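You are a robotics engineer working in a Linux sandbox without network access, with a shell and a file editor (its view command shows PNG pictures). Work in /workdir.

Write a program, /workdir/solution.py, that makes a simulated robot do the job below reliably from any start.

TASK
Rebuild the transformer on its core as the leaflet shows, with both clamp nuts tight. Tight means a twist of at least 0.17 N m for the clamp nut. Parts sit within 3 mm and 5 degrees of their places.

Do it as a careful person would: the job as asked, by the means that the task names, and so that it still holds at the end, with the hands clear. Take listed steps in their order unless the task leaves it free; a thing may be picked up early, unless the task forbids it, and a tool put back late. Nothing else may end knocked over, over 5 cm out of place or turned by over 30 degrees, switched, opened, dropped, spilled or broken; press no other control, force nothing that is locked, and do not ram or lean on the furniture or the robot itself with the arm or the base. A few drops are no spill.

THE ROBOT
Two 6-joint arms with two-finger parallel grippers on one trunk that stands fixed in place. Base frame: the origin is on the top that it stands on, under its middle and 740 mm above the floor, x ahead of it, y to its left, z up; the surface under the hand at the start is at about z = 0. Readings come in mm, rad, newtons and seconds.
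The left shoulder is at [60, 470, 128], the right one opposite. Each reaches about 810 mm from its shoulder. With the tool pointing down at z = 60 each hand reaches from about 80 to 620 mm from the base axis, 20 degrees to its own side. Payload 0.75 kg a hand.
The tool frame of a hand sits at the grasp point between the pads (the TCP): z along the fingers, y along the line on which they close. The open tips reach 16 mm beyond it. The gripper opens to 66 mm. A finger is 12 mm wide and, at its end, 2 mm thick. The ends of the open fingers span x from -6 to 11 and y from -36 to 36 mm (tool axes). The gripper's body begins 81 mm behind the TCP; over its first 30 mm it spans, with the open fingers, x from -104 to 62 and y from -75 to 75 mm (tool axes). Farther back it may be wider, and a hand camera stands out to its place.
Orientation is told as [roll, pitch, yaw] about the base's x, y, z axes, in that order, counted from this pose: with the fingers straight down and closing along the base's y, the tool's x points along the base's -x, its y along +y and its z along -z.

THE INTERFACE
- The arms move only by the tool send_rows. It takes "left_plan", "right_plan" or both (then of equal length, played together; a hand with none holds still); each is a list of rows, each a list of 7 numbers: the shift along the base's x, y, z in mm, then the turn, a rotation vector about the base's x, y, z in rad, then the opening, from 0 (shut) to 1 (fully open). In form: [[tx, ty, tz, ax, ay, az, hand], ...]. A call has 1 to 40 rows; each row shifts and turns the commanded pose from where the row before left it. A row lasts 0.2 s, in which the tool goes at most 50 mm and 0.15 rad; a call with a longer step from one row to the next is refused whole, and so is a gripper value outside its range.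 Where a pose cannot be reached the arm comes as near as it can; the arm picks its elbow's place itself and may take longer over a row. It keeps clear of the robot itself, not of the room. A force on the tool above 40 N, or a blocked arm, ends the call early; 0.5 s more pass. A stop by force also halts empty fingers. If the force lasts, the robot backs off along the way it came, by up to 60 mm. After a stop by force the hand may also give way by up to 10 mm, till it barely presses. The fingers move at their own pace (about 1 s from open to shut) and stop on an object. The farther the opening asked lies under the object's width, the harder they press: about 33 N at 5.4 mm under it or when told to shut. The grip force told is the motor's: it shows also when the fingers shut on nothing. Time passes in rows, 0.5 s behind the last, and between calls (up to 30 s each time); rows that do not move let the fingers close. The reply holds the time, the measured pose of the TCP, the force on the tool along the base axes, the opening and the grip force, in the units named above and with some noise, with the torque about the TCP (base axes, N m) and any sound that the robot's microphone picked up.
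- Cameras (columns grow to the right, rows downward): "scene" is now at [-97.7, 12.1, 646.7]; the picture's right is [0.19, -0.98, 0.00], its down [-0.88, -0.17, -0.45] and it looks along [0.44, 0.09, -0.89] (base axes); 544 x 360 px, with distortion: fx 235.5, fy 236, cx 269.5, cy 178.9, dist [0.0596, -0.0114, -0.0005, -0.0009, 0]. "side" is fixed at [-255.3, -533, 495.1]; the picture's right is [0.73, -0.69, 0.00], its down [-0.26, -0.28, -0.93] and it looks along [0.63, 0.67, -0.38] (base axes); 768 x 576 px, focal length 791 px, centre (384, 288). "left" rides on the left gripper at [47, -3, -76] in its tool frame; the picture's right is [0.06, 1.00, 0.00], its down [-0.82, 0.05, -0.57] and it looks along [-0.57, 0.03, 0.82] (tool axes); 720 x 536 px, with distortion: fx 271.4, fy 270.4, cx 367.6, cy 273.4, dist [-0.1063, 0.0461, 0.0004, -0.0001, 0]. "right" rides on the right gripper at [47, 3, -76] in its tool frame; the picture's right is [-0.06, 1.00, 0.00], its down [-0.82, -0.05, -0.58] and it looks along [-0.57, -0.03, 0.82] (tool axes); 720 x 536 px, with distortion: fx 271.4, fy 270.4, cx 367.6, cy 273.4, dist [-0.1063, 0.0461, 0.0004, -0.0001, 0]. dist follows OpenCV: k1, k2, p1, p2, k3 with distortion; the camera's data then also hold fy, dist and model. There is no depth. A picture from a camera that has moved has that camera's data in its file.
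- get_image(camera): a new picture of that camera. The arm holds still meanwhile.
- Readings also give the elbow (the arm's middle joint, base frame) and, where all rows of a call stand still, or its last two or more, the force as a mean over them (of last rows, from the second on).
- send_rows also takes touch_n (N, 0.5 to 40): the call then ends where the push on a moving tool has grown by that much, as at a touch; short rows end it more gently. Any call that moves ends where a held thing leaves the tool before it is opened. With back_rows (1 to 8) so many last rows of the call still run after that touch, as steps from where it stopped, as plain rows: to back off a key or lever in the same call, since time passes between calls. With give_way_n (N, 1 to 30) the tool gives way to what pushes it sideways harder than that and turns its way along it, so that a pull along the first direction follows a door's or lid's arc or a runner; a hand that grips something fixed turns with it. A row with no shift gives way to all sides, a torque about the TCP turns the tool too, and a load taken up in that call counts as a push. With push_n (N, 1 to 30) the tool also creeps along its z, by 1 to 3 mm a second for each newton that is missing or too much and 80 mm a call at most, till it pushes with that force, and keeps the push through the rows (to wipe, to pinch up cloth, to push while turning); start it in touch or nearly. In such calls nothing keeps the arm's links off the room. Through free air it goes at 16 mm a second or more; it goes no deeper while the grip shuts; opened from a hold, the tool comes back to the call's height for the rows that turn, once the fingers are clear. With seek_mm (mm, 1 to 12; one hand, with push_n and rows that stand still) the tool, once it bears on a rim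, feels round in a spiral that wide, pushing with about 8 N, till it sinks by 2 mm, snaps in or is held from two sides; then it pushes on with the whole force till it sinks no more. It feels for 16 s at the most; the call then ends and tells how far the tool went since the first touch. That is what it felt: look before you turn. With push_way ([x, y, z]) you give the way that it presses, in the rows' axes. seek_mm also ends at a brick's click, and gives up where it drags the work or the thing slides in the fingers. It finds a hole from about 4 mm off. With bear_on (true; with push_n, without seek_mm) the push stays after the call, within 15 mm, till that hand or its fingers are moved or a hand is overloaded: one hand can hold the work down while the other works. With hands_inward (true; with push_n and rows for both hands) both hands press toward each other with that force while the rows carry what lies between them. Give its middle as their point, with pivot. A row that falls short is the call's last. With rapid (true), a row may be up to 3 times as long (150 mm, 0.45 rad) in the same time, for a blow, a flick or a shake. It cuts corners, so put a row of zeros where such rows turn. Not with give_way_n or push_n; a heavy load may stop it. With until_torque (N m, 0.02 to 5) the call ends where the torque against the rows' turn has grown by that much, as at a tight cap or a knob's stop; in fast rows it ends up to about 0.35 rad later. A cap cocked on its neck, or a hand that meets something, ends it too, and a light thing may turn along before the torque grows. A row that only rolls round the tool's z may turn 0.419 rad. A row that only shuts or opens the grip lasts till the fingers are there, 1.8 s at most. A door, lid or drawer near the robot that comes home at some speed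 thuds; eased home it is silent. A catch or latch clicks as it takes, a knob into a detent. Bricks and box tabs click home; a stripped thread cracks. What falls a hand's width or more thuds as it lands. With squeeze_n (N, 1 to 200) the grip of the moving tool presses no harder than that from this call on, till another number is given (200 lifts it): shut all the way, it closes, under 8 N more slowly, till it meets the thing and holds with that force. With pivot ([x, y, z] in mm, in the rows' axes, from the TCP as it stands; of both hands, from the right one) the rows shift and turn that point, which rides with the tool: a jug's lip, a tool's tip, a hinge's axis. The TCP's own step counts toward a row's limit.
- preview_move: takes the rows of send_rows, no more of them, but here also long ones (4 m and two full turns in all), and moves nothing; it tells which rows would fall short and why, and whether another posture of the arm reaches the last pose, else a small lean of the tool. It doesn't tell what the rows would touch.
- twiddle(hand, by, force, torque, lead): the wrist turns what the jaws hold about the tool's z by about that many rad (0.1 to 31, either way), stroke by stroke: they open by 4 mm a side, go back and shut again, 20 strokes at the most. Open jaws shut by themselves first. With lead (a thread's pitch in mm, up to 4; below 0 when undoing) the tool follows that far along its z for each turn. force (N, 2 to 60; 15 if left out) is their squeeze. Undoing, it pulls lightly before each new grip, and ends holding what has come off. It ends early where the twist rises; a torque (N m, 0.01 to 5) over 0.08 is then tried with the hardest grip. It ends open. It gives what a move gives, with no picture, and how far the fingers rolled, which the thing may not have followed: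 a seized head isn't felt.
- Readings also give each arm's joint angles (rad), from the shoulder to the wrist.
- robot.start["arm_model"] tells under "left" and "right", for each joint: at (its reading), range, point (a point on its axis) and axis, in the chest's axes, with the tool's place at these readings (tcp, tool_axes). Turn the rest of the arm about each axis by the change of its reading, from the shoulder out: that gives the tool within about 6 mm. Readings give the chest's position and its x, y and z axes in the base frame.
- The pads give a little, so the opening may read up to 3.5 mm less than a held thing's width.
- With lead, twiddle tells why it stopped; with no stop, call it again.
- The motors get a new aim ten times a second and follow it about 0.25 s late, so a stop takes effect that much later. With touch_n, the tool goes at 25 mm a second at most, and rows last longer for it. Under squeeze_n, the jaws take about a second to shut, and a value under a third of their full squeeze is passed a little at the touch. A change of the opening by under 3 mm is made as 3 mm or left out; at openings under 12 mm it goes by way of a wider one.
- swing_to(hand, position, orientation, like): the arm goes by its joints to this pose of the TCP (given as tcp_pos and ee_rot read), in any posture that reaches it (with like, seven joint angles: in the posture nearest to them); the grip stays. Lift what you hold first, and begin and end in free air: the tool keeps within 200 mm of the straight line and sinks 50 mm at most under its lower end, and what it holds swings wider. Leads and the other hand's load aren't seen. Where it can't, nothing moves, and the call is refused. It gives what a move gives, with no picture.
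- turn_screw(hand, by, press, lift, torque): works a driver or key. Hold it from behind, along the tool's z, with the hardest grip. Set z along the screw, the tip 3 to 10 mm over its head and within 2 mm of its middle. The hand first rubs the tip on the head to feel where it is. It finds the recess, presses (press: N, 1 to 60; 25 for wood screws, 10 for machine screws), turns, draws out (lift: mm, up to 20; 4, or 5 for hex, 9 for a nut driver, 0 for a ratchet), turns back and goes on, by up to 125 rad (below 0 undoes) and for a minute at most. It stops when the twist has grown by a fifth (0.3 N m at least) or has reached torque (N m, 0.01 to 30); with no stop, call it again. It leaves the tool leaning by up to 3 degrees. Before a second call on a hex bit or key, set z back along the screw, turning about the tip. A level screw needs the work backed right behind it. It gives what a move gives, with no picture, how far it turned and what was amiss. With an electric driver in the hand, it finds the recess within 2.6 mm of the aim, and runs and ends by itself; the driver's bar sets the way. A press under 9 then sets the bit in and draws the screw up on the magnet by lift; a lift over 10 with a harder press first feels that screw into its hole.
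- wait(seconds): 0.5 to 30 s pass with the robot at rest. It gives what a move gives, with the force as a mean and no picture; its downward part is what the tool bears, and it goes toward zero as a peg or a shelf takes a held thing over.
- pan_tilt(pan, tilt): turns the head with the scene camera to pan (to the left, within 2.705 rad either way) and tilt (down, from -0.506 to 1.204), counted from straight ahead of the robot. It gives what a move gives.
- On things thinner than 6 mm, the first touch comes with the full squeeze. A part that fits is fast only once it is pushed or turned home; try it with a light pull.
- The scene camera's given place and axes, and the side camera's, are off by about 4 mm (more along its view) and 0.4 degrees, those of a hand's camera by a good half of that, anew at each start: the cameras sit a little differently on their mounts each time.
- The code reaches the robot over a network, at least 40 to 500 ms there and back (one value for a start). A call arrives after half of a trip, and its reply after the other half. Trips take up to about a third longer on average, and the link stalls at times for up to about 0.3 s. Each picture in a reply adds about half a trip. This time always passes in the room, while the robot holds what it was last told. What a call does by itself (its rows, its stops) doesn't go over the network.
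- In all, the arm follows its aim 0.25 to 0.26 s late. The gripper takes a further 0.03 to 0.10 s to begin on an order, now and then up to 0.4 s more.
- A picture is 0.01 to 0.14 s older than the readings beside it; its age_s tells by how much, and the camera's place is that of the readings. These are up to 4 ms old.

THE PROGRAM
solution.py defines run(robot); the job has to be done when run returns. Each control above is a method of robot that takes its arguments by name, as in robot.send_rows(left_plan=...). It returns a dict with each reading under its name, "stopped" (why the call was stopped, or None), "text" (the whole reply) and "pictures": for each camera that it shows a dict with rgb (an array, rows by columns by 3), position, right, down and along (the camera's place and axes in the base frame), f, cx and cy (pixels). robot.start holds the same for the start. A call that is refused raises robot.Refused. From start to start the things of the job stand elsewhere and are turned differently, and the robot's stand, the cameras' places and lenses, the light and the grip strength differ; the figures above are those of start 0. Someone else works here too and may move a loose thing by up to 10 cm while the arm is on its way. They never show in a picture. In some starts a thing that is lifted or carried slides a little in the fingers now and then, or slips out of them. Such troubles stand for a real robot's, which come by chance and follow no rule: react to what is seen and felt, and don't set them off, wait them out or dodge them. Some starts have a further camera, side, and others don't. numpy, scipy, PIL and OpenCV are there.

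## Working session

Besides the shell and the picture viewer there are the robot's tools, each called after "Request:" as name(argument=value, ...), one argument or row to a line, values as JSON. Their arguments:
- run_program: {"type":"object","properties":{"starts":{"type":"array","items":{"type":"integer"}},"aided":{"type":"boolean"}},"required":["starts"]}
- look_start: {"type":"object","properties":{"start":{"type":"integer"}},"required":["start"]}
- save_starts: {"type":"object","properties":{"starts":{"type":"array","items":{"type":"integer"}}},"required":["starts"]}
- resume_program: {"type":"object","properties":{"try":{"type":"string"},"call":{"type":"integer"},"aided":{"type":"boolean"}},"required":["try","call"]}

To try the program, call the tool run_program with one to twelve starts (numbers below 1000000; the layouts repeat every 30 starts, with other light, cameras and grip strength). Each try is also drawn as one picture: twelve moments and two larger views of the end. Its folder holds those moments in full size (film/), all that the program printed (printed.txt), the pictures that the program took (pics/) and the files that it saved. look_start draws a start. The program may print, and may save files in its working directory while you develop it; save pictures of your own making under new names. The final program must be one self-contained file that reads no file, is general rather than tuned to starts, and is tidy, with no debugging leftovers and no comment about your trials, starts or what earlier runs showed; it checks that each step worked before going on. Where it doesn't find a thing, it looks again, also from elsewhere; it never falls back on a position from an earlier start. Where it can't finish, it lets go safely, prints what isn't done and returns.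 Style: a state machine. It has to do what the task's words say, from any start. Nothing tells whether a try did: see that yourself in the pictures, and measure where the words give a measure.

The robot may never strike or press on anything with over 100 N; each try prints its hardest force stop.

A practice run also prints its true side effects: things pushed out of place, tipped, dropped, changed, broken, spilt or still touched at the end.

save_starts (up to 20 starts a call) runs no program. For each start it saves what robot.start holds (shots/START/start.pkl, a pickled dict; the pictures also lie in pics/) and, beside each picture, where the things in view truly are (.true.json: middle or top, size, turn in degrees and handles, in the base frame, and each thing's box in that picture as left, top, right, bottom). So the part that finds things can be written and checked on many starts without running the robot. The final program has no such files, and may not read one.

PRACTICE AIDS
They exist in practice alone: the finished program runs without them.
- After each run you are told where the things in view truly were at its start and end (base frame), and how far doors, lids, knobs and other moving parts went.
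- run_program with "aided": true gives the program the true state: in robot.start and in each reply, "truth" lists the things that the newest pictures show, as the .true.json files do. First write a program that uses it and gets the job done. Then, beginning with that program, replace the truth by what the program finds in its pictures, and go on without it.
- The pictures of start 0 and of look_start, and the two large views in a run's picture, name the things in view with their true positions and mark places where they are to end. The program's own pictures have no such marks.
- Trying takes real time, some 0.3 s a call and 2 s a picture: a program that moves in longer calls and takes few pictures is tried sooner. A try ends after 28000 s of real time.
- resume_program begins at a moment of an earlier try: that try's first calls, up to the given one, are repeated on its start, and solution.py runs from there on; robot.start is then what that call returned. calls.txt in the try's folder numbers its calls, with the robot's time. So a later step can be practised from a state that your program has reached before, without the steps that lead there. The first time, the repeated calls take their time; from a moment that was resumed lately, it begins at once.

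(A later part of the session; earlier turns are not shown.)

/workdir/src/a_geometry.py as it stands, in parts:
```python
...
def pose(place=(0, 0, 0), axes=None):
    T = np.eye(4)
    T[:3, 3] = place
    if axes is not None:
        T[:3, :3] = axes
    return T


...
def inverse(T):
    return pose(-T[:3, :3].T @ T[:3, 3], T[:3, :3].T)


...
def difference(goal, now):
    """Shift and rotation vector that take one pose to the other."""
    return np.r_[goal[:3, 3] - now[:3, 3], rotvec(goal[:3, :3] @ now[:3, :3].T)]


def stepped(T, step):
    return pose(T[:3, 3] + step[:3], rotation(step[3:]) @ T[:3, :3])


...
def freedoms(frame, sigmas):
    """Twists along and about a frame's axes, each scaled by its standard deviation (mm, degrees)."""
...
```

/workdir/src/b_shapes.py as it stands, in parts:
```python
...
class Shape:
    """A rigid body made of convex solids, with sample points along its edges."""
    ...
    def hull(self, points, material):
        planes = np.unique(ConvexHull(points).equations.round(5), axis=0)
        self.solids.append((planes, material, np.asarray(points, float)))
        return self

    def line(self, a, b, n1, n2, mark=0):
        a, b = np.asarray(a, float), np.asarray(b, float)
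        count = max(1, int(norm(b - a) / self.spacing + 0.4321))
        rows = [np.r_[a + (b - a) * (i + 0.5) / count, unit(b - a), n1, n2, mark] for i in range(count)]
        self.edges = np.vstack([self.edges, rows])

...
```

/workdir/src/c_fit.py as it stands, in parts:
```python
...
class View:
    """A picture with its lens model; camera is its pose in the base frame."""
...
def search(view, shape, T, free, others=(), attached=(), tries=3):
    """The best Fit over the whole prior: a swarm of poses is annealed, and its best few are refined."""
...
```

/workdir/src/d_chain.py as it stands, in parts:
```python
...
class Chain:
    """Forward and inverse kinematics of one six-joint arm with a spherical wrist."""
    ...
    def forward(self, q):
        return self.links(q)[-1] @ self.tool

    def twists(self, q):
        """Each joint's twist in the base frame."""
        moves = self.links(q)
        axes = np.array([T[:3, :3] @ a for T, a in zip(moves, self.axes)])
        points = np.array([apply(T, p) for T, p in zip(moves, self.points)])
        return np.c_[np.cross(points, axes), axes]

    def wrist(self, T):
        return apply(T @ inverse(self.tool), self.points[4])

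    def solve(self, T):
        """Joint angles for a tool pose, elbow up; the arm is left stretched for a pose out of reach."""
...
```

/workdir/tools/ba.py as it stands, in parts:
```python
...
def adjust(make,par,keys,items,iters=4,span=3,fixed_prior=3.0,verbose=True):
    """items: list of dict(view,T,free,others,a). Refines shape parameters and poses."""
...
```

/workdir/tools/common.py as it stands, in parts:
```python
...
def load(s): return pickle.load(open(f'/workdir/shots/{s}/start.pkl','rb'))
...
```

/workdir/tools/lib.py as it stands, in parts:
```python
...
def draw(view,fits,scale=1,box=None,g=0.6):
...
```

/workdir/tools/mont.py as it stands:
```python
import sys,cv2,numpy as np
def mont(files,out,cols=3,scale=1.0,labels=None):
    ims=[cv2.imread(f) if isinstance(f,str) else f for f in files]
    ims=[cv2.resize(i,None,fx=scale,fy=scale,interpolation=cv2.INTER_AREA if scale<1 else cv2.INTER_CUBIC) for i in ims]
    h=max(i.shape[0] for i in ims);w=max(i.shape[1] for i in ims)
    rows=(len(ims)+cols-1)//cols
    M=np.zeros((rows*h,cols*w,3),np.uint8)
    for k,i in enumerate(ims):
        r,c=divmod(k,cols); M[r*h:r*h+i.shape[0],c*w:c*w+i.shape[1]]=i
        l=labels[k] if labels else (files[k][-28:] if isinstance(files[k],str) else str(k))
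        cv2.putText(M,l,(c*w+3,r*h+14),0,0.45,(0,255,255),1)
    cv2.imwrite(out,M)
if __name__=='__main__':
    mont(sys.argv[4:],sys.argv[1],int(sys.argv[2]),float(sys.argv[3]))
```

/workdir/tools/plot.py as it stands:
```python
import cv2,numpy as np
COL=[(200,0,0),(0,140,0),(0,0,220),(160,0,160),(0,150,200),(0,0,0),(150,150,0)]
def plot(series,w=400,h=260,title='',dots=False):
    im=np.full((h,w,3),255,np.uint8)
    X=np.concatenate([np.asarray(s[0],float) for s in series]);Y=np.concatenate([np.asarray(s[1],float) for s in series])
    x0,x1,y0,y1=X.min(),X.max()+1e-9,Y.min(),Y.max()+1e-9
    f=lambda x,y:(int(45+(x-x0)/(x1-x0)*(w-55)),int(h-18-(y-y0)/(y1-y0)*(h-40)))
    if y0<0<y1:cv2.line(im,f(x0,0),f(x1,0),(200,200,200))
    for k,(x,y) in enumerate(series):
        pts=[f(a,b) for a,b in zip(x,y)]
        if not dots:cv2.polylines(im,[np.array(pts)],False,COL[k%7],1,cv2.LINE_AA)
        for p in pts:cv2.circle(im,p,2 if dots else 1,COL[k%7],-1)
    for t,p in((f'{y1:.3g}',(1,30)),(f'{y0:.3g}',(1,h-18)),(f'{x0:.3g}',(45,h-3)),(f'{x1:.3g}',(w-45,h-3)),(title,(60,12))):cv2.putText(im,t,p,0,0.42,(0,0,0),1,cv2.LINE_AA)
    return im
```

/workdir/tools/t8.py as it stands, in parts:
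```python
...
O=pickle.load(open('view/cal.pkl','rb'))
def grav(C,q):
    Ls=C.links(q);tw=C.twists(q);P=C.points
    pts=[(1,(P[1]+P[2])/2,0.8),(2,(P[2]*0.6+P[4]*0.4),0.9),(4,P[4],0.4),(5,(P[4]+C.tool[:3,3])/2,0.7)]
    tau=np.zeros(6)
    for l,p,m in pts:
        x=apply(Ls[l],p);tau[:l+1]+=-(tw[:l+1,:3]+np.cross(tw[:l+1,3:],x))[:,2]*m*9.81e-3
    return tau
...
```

```bash
cd /workdir; cat > tools/t9.py <<'E'
from t8 import *
from plot import plot
ims=[];allr=[]
for s,o in O.items():
    for h in('left','right'):
        C=Chain(o['model'][h],[0,0,128]);rows=[];ext=None
        band=np.array([4,16,11,5,5,4])/1000
        state=np.zeros(6)
        for m in o['moves'][h]:
            if m['bad']:break
            for d in np.diff(m['qc'],axis=0):state=np.clip(state+d/band/1.5,-1,1)
            J=C.twists(m['q']);p=C.forward(m['q'])[:3,3];tau=(J[:,:3]+np.cross(J[:,3:],p))@m['w'][:3]/1000+J[:,3:]@m['w'][3:]
            rows.append((m['qc'][-1]-m['q'],state.copy(),grav(C,m['q']),tau,np.full(6,m['rest'])))
        R=np.array(rows);allr.append(R);txt=''
        for j in range(6):
            k=(abs(R[:,1,j])>0.99)&(abs(R[:,0,j])<0.1);d=R[k,1,j];g=R[k,2,j];y=R[k,0,j]*1000
            A=np.c_[np.ones(k.sum()),d,g,d*abs(g)] if j in(1,2) else np.c_[np.ones(k.sum()),d]
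            x=np.linalg.lstsq(A,y,rcond=None)[0];txt+=f' j{j} {x.round(1)} ±{(y-A@x).std():.1f}'
        print(s,h,txt)
for j in range(6):
    ims.append(plot([(R[k,2,j] if j not in(0,5) else R[k,3,j],R[k,0,j]*1000) for R in allr[:6] for k in[(abs(R[:,1,j])>0.99)&(abs(R[:,0,j])<0.1)]],title=f'j{j} lag vs gravity',dots=True))
for j in (1,2,4):
    ims.append(plot([(R[k,3,j],R[k,0,j]*1000) for R in allr[:6] for k in[abs(R[:,0,j])<0.1]],title=f'j{j} lag vs read torque',dots=True))
mont(ims,'view/m1.png',3,1,['']*9)
E
python3 tools/t9.py
```

```text
2 left  j0 [0.7 0.4] ±6.9 j1 [ 6.   0.8 -1.3  1.3] ±11.0 j2 [  0.4 204.8  -0.6 -46.3] ±18.4 j3 [-5.6 -2. ] ±14.5 j4 [-9.5  1.4] ±18.7 j5 [0.9 1.5] ±7.0
2 right  j0 [4.9 1.1] ±4.2 j1 [30.5  2.3 -5.6  1.4] ±12.5 j2 [ 244.4 -191.4  -55.1   47.6] ±17.7 j3 [-10.4   2.9] ±7.6 j4 [-18.8   4.2] ±17.9 j5 [5.5 2.9] ±5.0
10 left  j0 [ 6.  -1.2] ±7.5 j1 [16.3  4.1 -3.2  1.1] ±10.5 j2 [ 315.9 -144.1  -72.9   35.8] ±15.4 j3 [-9.1 -3.2] ±15.3 j4 [-25.    1.7] ±18.0 j5 [9.3 1.3] ±8.6
10 right  j0 [4.8 0.5] ±3.6 j1 [34.  17.2 -5.5 -0.4] ±11.0 j2 [-258.9  -49.3   61.3   12.7] ±19.6 j3 [-13.5   3.7] ±6.5 j4 [-6.7  4.1] ±16.9 j5 [3.7 3.4] ±4.6
11 left  j0 [0.6 1.9] ±7.4 j1 [45.1 22.2 -8.7 -1.1] ±11.8 j2 [ 916.9 -397.4 -210.2   94.9] ±17.7 j3 [-2.1  5.1] ±14.4 j4 [-26.2   4.5] ±20.9 j5 [-0.9  2.7] ±9.4
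11 right  j0 [4.5 0.7] ±3.7 j1 [27.6 12.5 -5.7  0.4] ±11.1 j2 [-158.6 -167.    41.    41.5] ±19.9 j3 [-10.1   1.1] ±7.5 j4 [-28.4   3.4] ±18.9 j5 [3.2 3.8] ±5.6
25 left  j0 [3.2 1.4] ±6.7 j1 [40.8 14.5 -7.6 -0.1] ±11.3 j2 [-274.8  -36.5   70.4   10.8] ±21.7 j3 [-9.1  0.2] ±12.9 j4 [-29.9   4.8] ±23.2 j5 [2.6 3.5] ±7.6
25 right  j0 [ 7.1 -0.3] ±4.7 j1 [40.4 10.8 -6.8  0.5] ±18.2 j2 [184.3 -57.8 -40.   15.1] ±29.1 j3 [-10.8   3.2] ±10.3 j4 [-27.4   4.5] ±24.5 j5 [9.  3.3] ±6.0
```

View /workdir/view/m1.png

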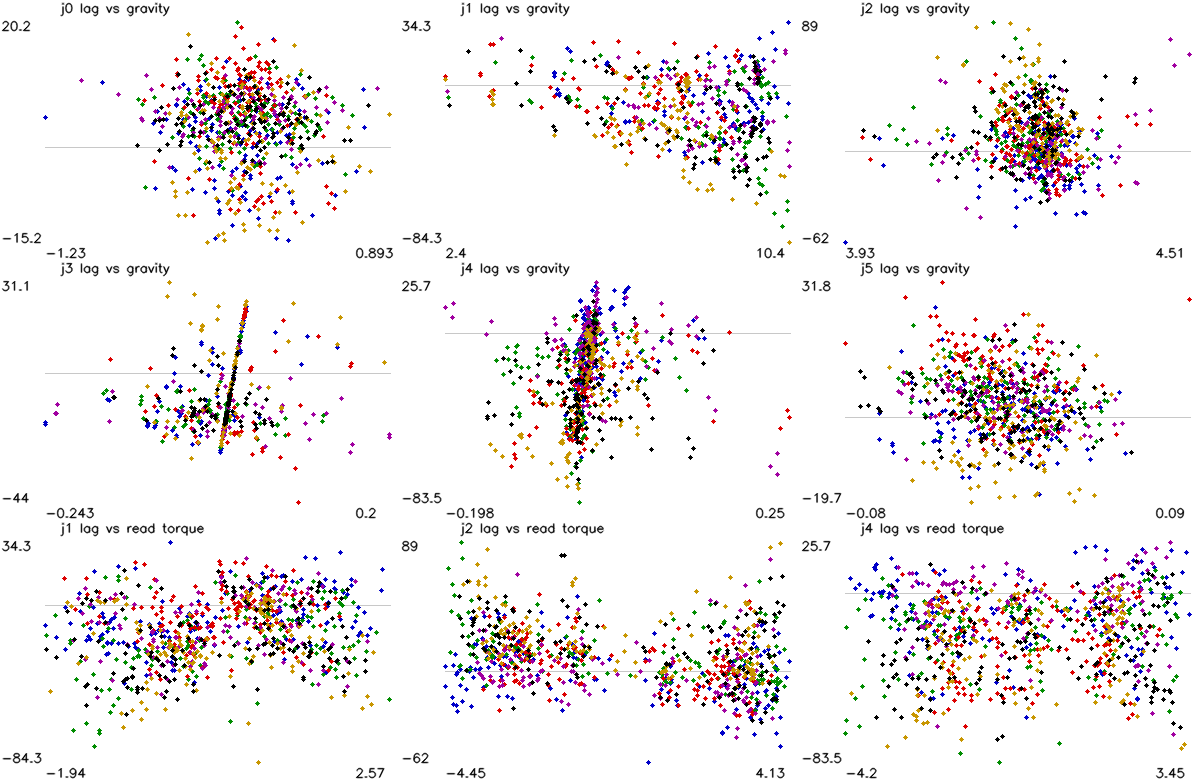

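```bash
cd /workdir; cat > tools/t9.py <<'E'
from t8 import *
from plot import plot
ims=[];allr=[]
for s,o in O.items():
    for h in('left','right'):
        C=Chain(o['model'][h],[0,0,128]);rows=[];ext=None
        band=np.array([4,16,11,5,5,4])/1000
        state=np.zeros(6);T0=C.forward(o['moves'][h][0]['qc'][0]);fix=pose((0,0,0),T0[:3,:3].T@DOWN);G=[]
        for m in o['moves'][h]:
            if m['bad']:break
            qc=np.array([C.solve(C.forward(q)@fix) for q in m['qc']])
            for d in np.diff(qc,axis=0):state=np.clip(state+d/band/1.5,-1,1)
            J=C.twists(m['q']);p=C.forward(m['q'])[:3,3];Jp=np.c_[J[:,:3]+np.cross(J[:,3:],p),J[:,3:]].T
            G.append(np.linalg.inv(Jp)[:,:3])
            pw=C.wrist(C.forward(m['q']));tau=(J[:,:3]+np.cross(J[:,3:],pw))@m['w'][:3]/1000;tau[3:]=J[3:,3:]@m['w'][3:]
            rows.append((qc[-1]-m['q'],state.copy(),grav(C,m['q']),tau,np.full(6,m['rest'])))
        R=np.array(rows);G=np.array(G);txt='';A=[];Y=[]
        for j in range(6):
            k=(abs(R[:,1,j])>0.99)&(abs(R[:,0,j])<0.1);d=R[k,1,j];g=R[k,2,j]
            a=np.zeros((k.sum(),3+6*3));a[:,:3]=-G[k,j]*1000;a[:,3+3*j]=d
            if j==1:a[:,4+3*j]=d*(g-7)
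            if j in(1,2,3,4):a[:,5+3*j]=g
            A.append(a);Y.append(R[k,0,j]*1000)
        x=np.linalg.lstsq(np.vstack(A),np.concatenate(Y),rcond=None)[0]
        print(s,h,'off',x[:3].round(1),' '.join(f'j{j} {x[3+3*j:6+3*j].round(1)} ±{(Y[j]-A[j]@x).std():.1f}' for j in range(6)))
        R[:,0]+=G@x[:3];allr.append(R)
for j in range(6):
    ims.append(plot([(R[k,2,j] if j not in(0,5) else R[k,3,j],R[k,0,j]*1000) for R in allr[:6] for k in[(abs(R[:,1,j])>0.99)&(abs(R[:,0,j])<0.1)]],title=f'j{j} lag vs gravity',dots=True))
for j in (1,2,4):
    ims.append(plot([(R[k,3,j],R[k,0,j]*1000) for R in allr[:6] for k in[abs(R[:,0,j])<0.1]],title=f'j{j} lag vs read torque',dots=True))
mont(ims,'view/m1.png',3,1,['']*9)
E
python3 tools/t9.py
```

```text
2 left off [-0.9  3.   9.2] j0 [ 1.6  0.  -0. ] ±2.7 j1 [12.1  1.1 -3.1] ±4.9 j2 [9.  0.  0.4] ±8.0 j3 [ 1.1  0.  11.8] ±3.9 j4 [ 3.2  0.  67.5] ±5.5 j5 [3.5 0.  0. ] ±3.9
2 right off [ 1.5 -1.   7.1] j0 [ 1.4 -0.   0. ] ±2.1 j1 [12.4  1.3 -2.3] ±3.8 j2 [ 9.5  0.  -1.8] ±6.3 j3 [ 2.5 -0.   5.6] ±2.5 j4 [4.2 0.  5. ] ±4.9 j5 [4.5 0.  0. ] ±3.8
10 left off [1.3 2.2 7.8] j0 [0.2 0.  0. ] ±3.2 j1 [11.8  1.4 -1.7] ±4.9 j2 [ 8.9  0.  -2.9] ±7.3 j3 [ 0.6 -0.   8.7] ±5.8 j4 [3.1 0.  9.6] ±6.4 j5 [3.3 0.  0. ] ±4.2
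10 right off [ 2.2 -0.5  4.1] j0 [ 0.3 -0.   0. ] ±2.6 j1 [12.5  0.6 -1.9] ±6.6 j2 [ 6.8  0.  -1.8] ±11.0 j3 [  1.4  -0.  -11.9] ±3.0 j4 [  4.3   0.  -52.7] ±7.7 j5 [4. 0. 0.] ±2.9
11 left off [ 0.2 -0.1  8. ] j0 [2.4 0.  0. ] ±3.1 j1 [12.7  1.3 -2.9] ±4.4 j2 [ 8.5  0.  -0.7] ±6.8 j3 [ 2.4  0.  22.8] ±4.4 j4 [ 4.4  0.  41.2] ±5.4 j5 [4. 0. 0.] ±4.1
11 right off [1.2 0.  5.8] j0 [0.7 0.  0. ] ±2.7 j1 [14.   0.8 -1.8] ±6.3 j2 [10.5 -0.  -3.2] ±10.1 j3 [ 2.2  0.  12.7] ±2.6 j4 [  3.5   0.  -14.5] ±7.6 j5 [3.5 0.  0. ] ±3.3
25 left off [ 2.2 -1.1  8. ] j0 [ 2. -0.  0.] ±3.1 j1 [11.3  1.3 -1.7] ±4.8 j2 [ 9.6 -0.  -2.8] ±6.3 j3 [2.1 0.  5.5] ±3.5 j4 [ 4.   0.  39.5] ±5.8 j5 [4.5 0.  0. ] ±3.5
25 right off [ 1.3 -3.6  9.1] j0 [ 0.9 -0.  -0. ] ±2.6 j1 [12.3  1.4 -3.1] ±6.9 j2 [7.5 0.  0. ] ±11.8 j3 [2.2 0.  8.7] ±3.4 j4 [ 3.5  0.  14.2] ±8.4 j5 [3.6 0.  0. ] ±3.5
```

View /workdir/view/m1.png

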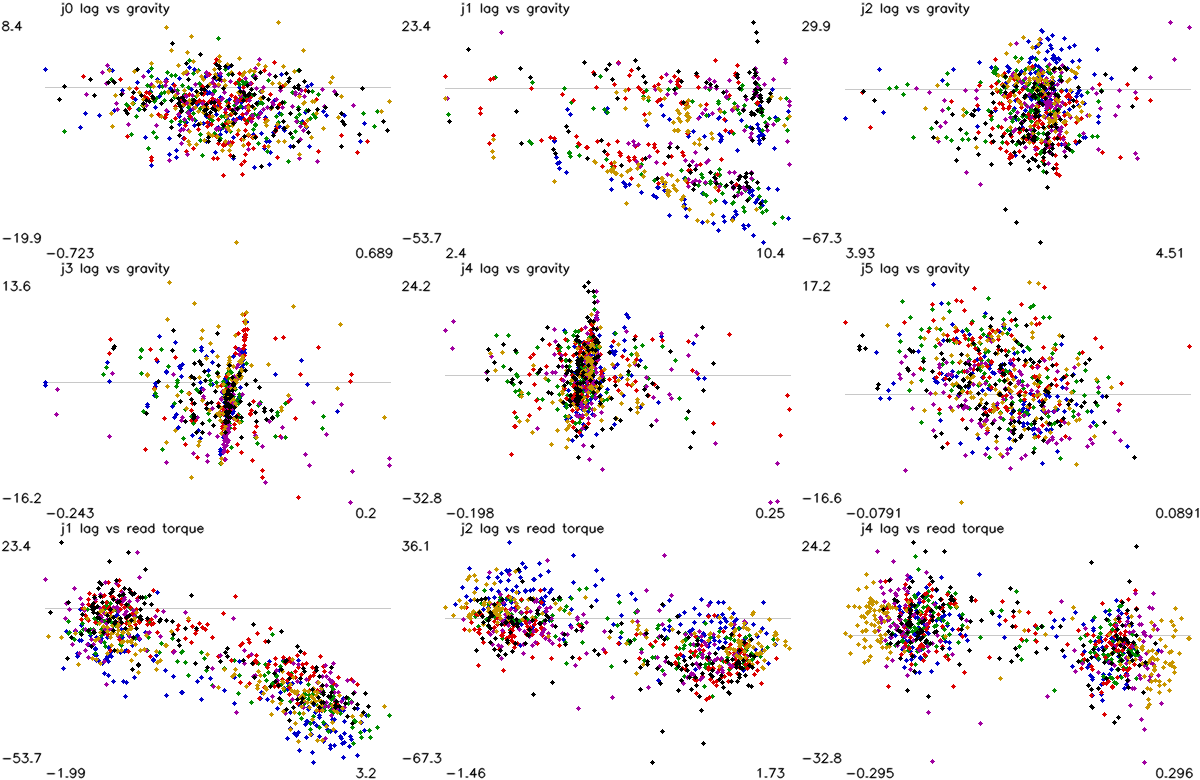

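```bash
cd /workdir; cat > tools/t10.py <<'E'
from lib import *
np.set_printoptions(suppress=True,linewidth=200)
O=pickle.load(open('view/cal.pkl','rb'));res={}
for s,o in O.items():
    for h in('left','right'):
        C=Chain(o['model'][h],[0,0,128]);D=o['D'][h]
        Ms=[inverse(d['read'])@d['cam'] for d in D];dm=np.array([difference(M,Ms[0]) for M in Ms]);M=stepped(Ms[0],np.median(dm,0))
        if s==2:print(h,M.round(4).tolist(),'\n',((dm-np.median(dm,0))*[1,1,1,1000,1000,1000])[:6].round(1))
        for src in('cam','read'):
            dq=np.zeros(6);Mx=M.copy();T=o['T'].copy()
            for it in range(4):
                A=[];b=[]
                for d in D:
                    q=C.solve(d['cam']@inverse(M) if src=='cam' else d['read'])+dq;tool=C.forward(q);e=difference(T@inverse(d['rel'])@inverse(Mx),tool)
                    tw=np.vstack([C.twists(q),freedoms(tool,(1,1,1,1,1,1)),-freedoms(T,(1,1,0,0,0,1))])
                    W=np.array([1,1,1,200,200,200]);A.append((np.c_[tw[:,:3]+np.cross(tw[:,3:],tool[:3,3]),tw[:,3:]]*W).T);b.append(e*W)
                A=np.vstack(A);b=np.concatenate(b);pr=np.r_[[0.1]*6,[3]*3,[0.4]*3,0.5,0.5,0.3]
                cur=np.r_[dq,difference(Mx,M)*[1,1,1,57.3,57.3,57.3],0,0,0]
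                x=np.linalg.solve(A.T@A/0.25+np.diag(pr**-2.),A.T@b/0.25-cur/pr**2)
                dq+=x[:6];Mx=stepped(np.eye(4),x[6:12]*[1,1,1,1/57.3,1/57.3,1/57.3])@Mx
            print(s,h,src,b.reshape(-1,6).std(0).round(2),(Mx[:3,3]-M[:3,3]).round(1));res[s,h]=(M,Mx)
pickle.dump(res,open('view/mounts.pkl','wb'))
E
python3 tools/t10.py
cat > tools/t11.py <<'E'
from ba import *
np.set_printoptions(suppress=True,linewidth=200)
res=pickle.load(open('view/mounts.pkl','rb'))
def tips(op=66,xn=7,xf=-4,zt=17,yi=0.5,yo=1.5,bx=-28,by=7.5,ox=20,oy=21):
    s=Shape(1.5)
    for sg in(1,-1):
        m=np.array([1,sg,1.]);o=np.array([0,op/2,0])
        pts=(np.array([(xn,yi,zt),(xf,yi,zt),(xn,yo,zt),(xf,yo,zt),(bx,by,-50),(ox,oy,-38),(ox,by,-38),(bx,oy,-50)])+o)*m
        s.hull(pts,BLACK)
        s.line(pts[1],pts[1]+(pts[4]-pts[1])*0.7,-UP*0+[1,0,0],[1,0,0],1);s.line(pts[2],pts[2]+(pts[5]-pts[2])*0.55,[1,0,0],[1,0,0],1);s.line(pts[0],pts[1],[0,-sg,0],[0,-sg,0],1)
    s.edges[:,6:9]=s.edges[:,9:12]=[0.7,0,-0.7]
    s.solids=[(np.array([[0,0,1,1000.],[0,0,-1,-1001.]]),BLACK,None)]
    return s
items=[];par=dict(xn=7,xf=-4,zt=17,yi=0.5,yo=1.5,bx=-28,by=7.5,ox=20,oy=21)
for s in range(30):
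    st=load(s)
    for h in('left','right'):
        v=View(st['pictures'][h]);v.camera=res[2,h][0];fr=freedoms(v.camera,(2,2,3.5,0.2,0.2,0.2));f=search(v,tips(**par),np.eye(4),fr);v.distances=None
        items.append(dict(view=v,T=np.eye(4),free=fr,others=[],a=f.amounts,fit=f,key=(s,h)))
adjust(tips,par,['xn','xf','zt','yi','yo','by','oy'],items,8,3,verbose=False);adjust(tips,par,['xn','xf','zt','yi','yo','by','oy'],items,8,2)
sh={m['key']:(inverse(m['fit'].pose)@m['view'].camera)[:3,3]-m['view'].camera[:3,3] for m in items}
A=np.array(list(sh.values()));print('mean',A.mean(0).round(2),'sd',A.std(0).round(2))
for k in res:print(k,sh[k].round(1),(res[k][1][:3,3]-res[k][0][:3,3]).round(1))
mont([draw(items[i]['view'],[items[i]['fit']],600,'auto') for i in(0,3,8,15)],'view/m1.png',2,1)
E
python3 tools/t11.py
```

```text
left [[0.0597, -0.8169, -0.5737, 47.3262], [0.9982, 0.048, 0.0354, -2.5073], [-0.0014, -0.5748, 0.8183, -76.0869], [0.0, 0.0, 0.0, 1.0]] 
 [[ 0.6  0.2  0.5 -1.   0.1  0.8]
 [ 0.4 -0.1  0.  -2.6  1.  -0.4]
 [ 0.3 -0.3 -0.  -0.4  2.5  0.9]
 [ 0.1 -0.7  0.2  1.8  1.9 -1.3]
 [ 0.  -0.8 -0.   0.5  2.9  0.6]
 [ 0.1  0.  -0.1 -2.  -1.5 -0.4]]
2 left cam [0.74 0.69 0.45 0.54 0.65 0.44] [ 0.8  0.2 -0.1]
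2 left read [0.76 0.71 0.48 0.54 0.65 0.45] [ 0.4 -0.1  0.1]
right [[-0.06, -0.8156, -0.5755, 47.1012], [0.9982, -0.0484, -0.0355, 3.3173], [0.0011, -0.5766, 0.817, -75.505], [0.0, 0.0, 0.0, 1.0]] 
 [[-0.5  0.3  0.2  0.8 -0.5  0.3]
 [ 0.1  0.   0.2  0.9 -1.  -0.7]
 [ 0.6 -0.8  0.4 -3.6  0.8  0.3]
 [-0.6 -0.1 -0.1  0.8  0.3 -0.6]
 [-0.5 -0.1 -0.2  1.1 -0.   0.5]
 [ 0.2  0.1 -0.1 -0.6 -0.8 -0.1]]
2 right cam [0.6  0.5  0.65 0.47 0.53 0.42] [ 2.3  0.6 -0. ]
2 right read [0.53 0.45 0.63 0.5  0.48 0.46] [2.2 0.1 0.1]
10 left cam [0.58 0.69 0.77 0.65 0.62 0.42] [ 4.9  0.  -3.1]
10 left read [0.52 0.7  0.79 0.68 0.64 0.42] [ 5.2 -0.2 -3. ]
10 right cam [1.1  1.1  1.11 0.71 0.55 0.48] [ 4.1  0.9 -5.1]
10 right read [1.05 1.11 1.16 0.69 0.6  0.5 ] [ 4.3  1.5 -5.6]
11 left cam [1.21 1.73 0.33 0.59 0.46 0.37] [ 0.1 -1.3  4.1]
11 left read [1.2  1.75 0.37 0.58 0.47 0.4 ] [-0.  -0.9  4.5]
11 right cam [0.96 1.05 0.74 0.45 0.44 0.46] [ 1.9  2.3 -4.6]
11 right read [0.93 0.9  0.72 0.49 0.44 0.49] [ 2.5  1.6 -4.8]
25 left cam [0.65 0.62 0.65 0.79 0.38 0.44] [ 0.2 -2.2  1.5]
25 left read [0.66 0.65 0.66 0.8  0.43 0.48] [-0.2 -2.5  1.7]
25 right cam [0.43 0.49 0.43 0.52 0.61 0.39] [-2.3  0.3  0.8]
25 right read [0.49 0.51 0.48 0.56 0.59 0.46] [-1.7  0.4  0.8]
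{'xn': (6.15, 0.56), 'xf': (-2.23, 0.69), 'zt': (17.73, 1.32), 'yi': (0.38, 0.48), 'yo': (8.21, 1.31), 'by': (7.82, 0.18), 'oy': (23.02, 0.98)} rms 0.22 score [0.95 0.86 0.97 0.88 0.96 0.98 0.95 0.92 0.98 0.95 0.95 0.97 0.95 0.95 0.92 0.61 0.97 0.97 0.96 0.91 0.97 0.98 0.95 0.97 0.88 0.88 0.97 0.98 0.94 0.92 0.96 0.96 0.98 0.94 0.96 0.92 0.98 0.98 0.94
 0.97 0.94 0.98 0.95 0.95 0.96 0.95 0.58 0.96 0.95 0.98 0.94 0.98 0.97 0.99 0.57 0.93 0.97 0.97 0.97 0.87]
mean [ 0.07 -0.31  0.13] sd [1.83 1.43 2.05]
(2, 'left') [ 0.1 -0.2  1.3] [ 0.4 -0.1  0.1]
(2, 'right') [2.  0.  0.4] [2.2 0.1 0.1]
(10, 'left') [ 3.5 -0.6 -2.8] [ 5.2 -0.2 -3. ]
(10, 'right') [ 3.   0.7 -3.6] [ 4.3  1.5 -5.6]
(11, 'left') [-0.5 -1.3  3.9] [-0.  -0.9  4.5]
(11, 'right') [ 1.2  1.8 -1.5] [ 2.5  1.6 -4.8]
(25, 'left') [-1.3 -2.5  2.7] [-0.2 -2.5  1.7]
(25, 'right') [-2.6 -0.2  3.1] [-1.7  0.4  0.8]
```

View /workdir/view/m1.png

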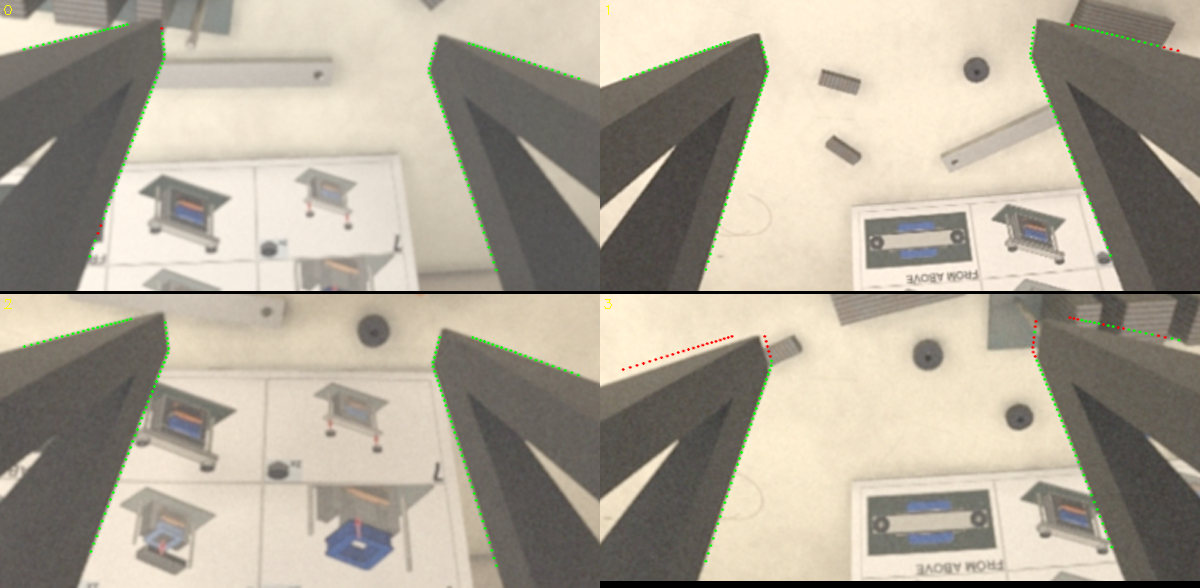

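```bash
cd /workdir && ls && ls src tools runs && cat src/a_geometry.py && cat src/b_shapes.py
```

```text
pics
runs
shots
solution.py
src
start0
tools
view
runs:
003_start0
004_start1
005_start1
006_start10
006_start11
006_start2
006_start25

src:
a_geometry.py
b_shapes.py
c_fit.py
d_chain.py

tools:
__pycache__
ba.py
common.py
dev.py
lib.py
mont.py
plot.py
summ.py
t1.py
t10.py
t11.py
t2.py
t3.py
t4.py
t5.py
t6.py
t7.py
t8.py
t9.py
import math

import cv2
import numpy as np
from scipy.spatial import ConvexHull
from scipy.spatial.transform import Rotation

UP = np.array([0.0, 0.0, 1.0])
DOWN = np.diag([-1.0, 1.0, -1.0])          # tool axes with the fingers straight down
rad, norm = math.radians, np.linalg.norm


# ---------------------------------------------------------------- geometry

def rotation(vector):
    return cv2.Rodrigues(np.asarray(vector, float))[0]


def rotvec(matrix):
    return Rotation.from_matrix(matrix[:3, :3]).as_rotvec()


def pose(place=(0, 0, 0), axes=None):
    T = np.eye(4)
    T[:3, 3] = place
    if axes is not None:
        T[:3, :3] = axes
    return T


def flat_pose(x, y, yaw, z=0.0):
    return pose((x, y, z), rotation((0, 0, yaw)))


def inverse(T):
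    return pose(-T[:3, :3].T @ T[:3, 3], T[:3, :3].T)


def apply(T, points):
    return np.asarray(points, float) @ T[:3, :3].T + T[:3, 3]


def shifted(T, shift):
    return pose(T[:3, 3] + shift, T[:3, :3])


def yaw_of(T):
    return math.atan2(T[1, 0], T[0, 0])


def lean_of(T):
    """Angle between a frame's z axis and the vertical line."""
    return math.acos(min(1.0, abs(T[2, 2])))


def wrap(angle, period=2 * math.pi):
    return (angle + period / 2) % period - period / 2


def unit(v):
    return v / np.maximum(norm(v, axis=-1, keepdims=True), 1e-9)


def difference(goal, now):
    """Shift and rotation vector that take one pose to the other."""
    return np.r_[goal[:3, 3] - now[:3, 3], rotvec(goal[:3, :3] @ now[:3, :3].T)]


def stepped(T, step):
    return pose(T[:3, 3] + step[:3], rotation(step[3:]) @ T[:3, :3])


def screw(twist):
    """The rigid motion of a twist (velocity of the origin, angular velocity)."""
    v, w = twist[:3], twist[3:]
    angle = max(norm(w), 1e-6)
    wv = np.cross(w, v)
    return pose(v + wv * (1 - math.cos(angle)) / angle ** 2
                + np.cross(w, wv) * (angle - math.sin(angle)) / angle ** 3, rotation(w))


def freedoms(frame, sigmas):
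    """Twists along and about a frame's axes, each scaled by its standard deviation (mm, degrees)."""
    axes, origin = frame[:3, :3].T, frame[:3, 3]
    shifts = [np.r_[a, 0, 0, 0] * s for a, s in zip(axes, sigmas[:3]) if s]
    turns = [np.r_[np.cross(origin, a), a] * rad(s) for a, s in zip(axes, sigmas[3:]) if s]
    return np.array(shifts + turns)


# ---------------------------------------------------------------- models of the parts

TABLE, FINGER, PLATE, IRON, STEEL, COPPER, TAPE, BLACK = range(8)
DARK = np.array([0, 1, 1, 1, 0, 0, 0, 1])            # materials that are always darker than the table
REDNESS = np.array([0, 0, 0, 0, 0, 1, -1, 0])        # materials that stand out by being red or blue


def rectangle(x0, x1, y0, y1):
    return [(x0, y0), (x1, y0), (x1, y1), (x0, y1)]


def circle(x, y, r, n=24):
    return [(x + r * math.cos(a), y + r * math.sin(a)) for a in np.arange(n) * 2 * math.pi / n]


class Shape:
    """A rigid body made of convex solids, with sample points along its edges."""

    def __init__(self, spacing=2.0):
        self.spacing = spacing
        self.solids = []                    # (planes, material, corner points)
        self.edges = np.zeros((0, 13))      # point, tangent, two face normals, 1 for a mark on a face

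    def hull(self, points, material):
        planes = np.unique(ConvexHull(points).equations.round(5), axis=0)
        self.solids.append((planes, material, np.asarray(points, float)))
        return self

    def line(self, a, b, n1, n2, mark=0):
        a, b = np.asarray(a, float), np.asarray(b, float)
        count = max(1, int(norm(b - a) / self.spacing + 0.4321))
        rows = [np.r_[a + (b - a) * (i + 0.5) / count, unit(b - a), n1, n2, mark] for i in range(count)]
        self.edges = np.vstack([self.edges, rows])

    def prism(self, outline, z0, z1, material, edges=True):
        """An upright prism over a counter-clockwise outline."""
        corners = np.c_[outline, np.zeros(len(outline))]
        self.hull(np.vstack([corners + z0 * UP, corners + z1 * UP]), material)
        following = np.roll(corners, -1, axis=0)
        sides = unit(np.cross(following - corners, UP))
        for i in range(len(corners) if edges else 0):
            self.line(corners[i] + z1 * UP, following[i] + z1 * UP, sides[i], UP)
            self.line(corners[i] + z0 * UP, following[i] + z0 * UP, sides[i], -UP)
            self.line(corners[i] + z0 * UP, corners[i] + z1 * UP, sides[i], sides[i - 1])
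        return self

    def hole(self, x, y, z, r):
        """The rim of a round hole in a top face."""
        rim = np.c_[circle(x, y, r, 20), np.full(20, z)]
        for a, b in zip(rim, np.roll(rim, -1, axis=0)):
            self.line(a, b, UP, UP, mark=1)
        return self

    def corners(self):
        return np.vstack([points for _, _, points in self.solids])


def cast(bodies, origin, rays):
    """Distance, material and face normal that each ray meets first among posed shapes."""
    depth = np.full(len(rays), np.inf)
    material = np.full(len(rays), TABLE)
    normal = np.zeros((len(rays), 3))
    for shape, T in bodies:
        start, ways = apply(inverse(T), origin), rays @ T[:3, :3]
        for planes, kind, _ in shape.solids:
            slope = ways @ planes[:, :3].T
            reach = -(planes[:, :3] @ start + planes[:, 3]) / np.where(slope == 0, 1e-12, slope)
            entries = np.where(slope < 0, reach, -np.inf)
            entry, leave = entries.max(1), np.where(slope < 0, np.inf, reach).min(1)
            hit = np.flatnonzero((entry < leave) & (entry > 0) & (entry < depth))
            depth[hit], material[hit] = entry[hit], kind
            normal[hit] = planes[entries[hit].argmax(1), :3] @ T[:3, :3].T
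    return depth, material, normal


def finger_shape(opening):
    """Both fingers in the tool frame."""
    blade = [(7, 0, 17), (-4, 0, 17), (7, 2, 17), (-4, 2, 17),
             (23, 6, -45), (-28, 7, -50), (21, 23, -43), (-26, 23, -50)]
    root = [(x, y, z) for x, z in ((27, -46), (29, -54), (16, -64), (0, -81), (-31, -81), (-31, -52), (18, -42))
            for y in (6, 29)]
    shape = Shape()
    for side in (1, -1):
        for points in (blade, root):
            shape.hull((np.array(points, float) + (0, opening / 2, 0)) * (1, side, 1), FINGER)
    return shape


def core_shape():
    shape = Shape().prism(rectangle(-88, 88, -42, 42), 0, 6, PLATE).prism(rectangle(-48, 48, -16, 16), 6, 22, IRON)
    for x0, x1 in ((-48, -32), (-16, 16), (32, 48)):
        shape.prism(rectangle(x0, x1, -16, 16), 22, LEG_TOP, IRON)
    for x in (-STUD_X, STUD_X):
        shape.prism(circle(x, 0, 2.9), 6, STUD_TOP - 1.2, STEEL)
        shape.prism(circle(x, 0, 1.9), STUD_TOP - 1.2, STUD_TOP, STEEL)
    return shape


def winding_shape(material):
    corner = [(25 + 6 * math.cos(a), 23 + 6 * math.sin(a)) for a in np.linspace(0, math.pi / 2, 5)]
    end = [(17, -29), *((x, -y) for x, y in corner[::-1]), *corner, (17, 29)]
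    shape = Shape()
    for side in (1, -1):
        shape.prism(side * np.array(end), 0, 19, material)
        shape.prism(side * np.array(rectangle(-17, 17, 17, 29)), 0, 19, material)
    return shape


def block_shape(length, width, height, material):
    outline = rectangle(-length / 2, length / 2, -width / 2, width / 2)
    return Shape(1.5).prism(outline, 0, height, material)


LEG_TOP, STUD_X, STUD_TOP = 70, 68, 106
SHAPES = {
    "core": core_shape(),
    "bare winding": winding_shape(COPPER),
    "taped winding": winding_shape(TAPE),
    "shunt": block_shape(14, 40, 9, IRON),
    "yoke": block_shape(96, 32, 16, IRON),
    "clamp bar": block_shape(160, 24, 10, STEEL).hole(-STUD_X, 0, 9.5, 4).hole(STUD_X, 0, 9.5, 4),
    "nut": Shape(1.5).prism(circle(0, 0, 11.8, 36), 0, 14, BLACK).hole(0, 0, 14, 3),
}
```

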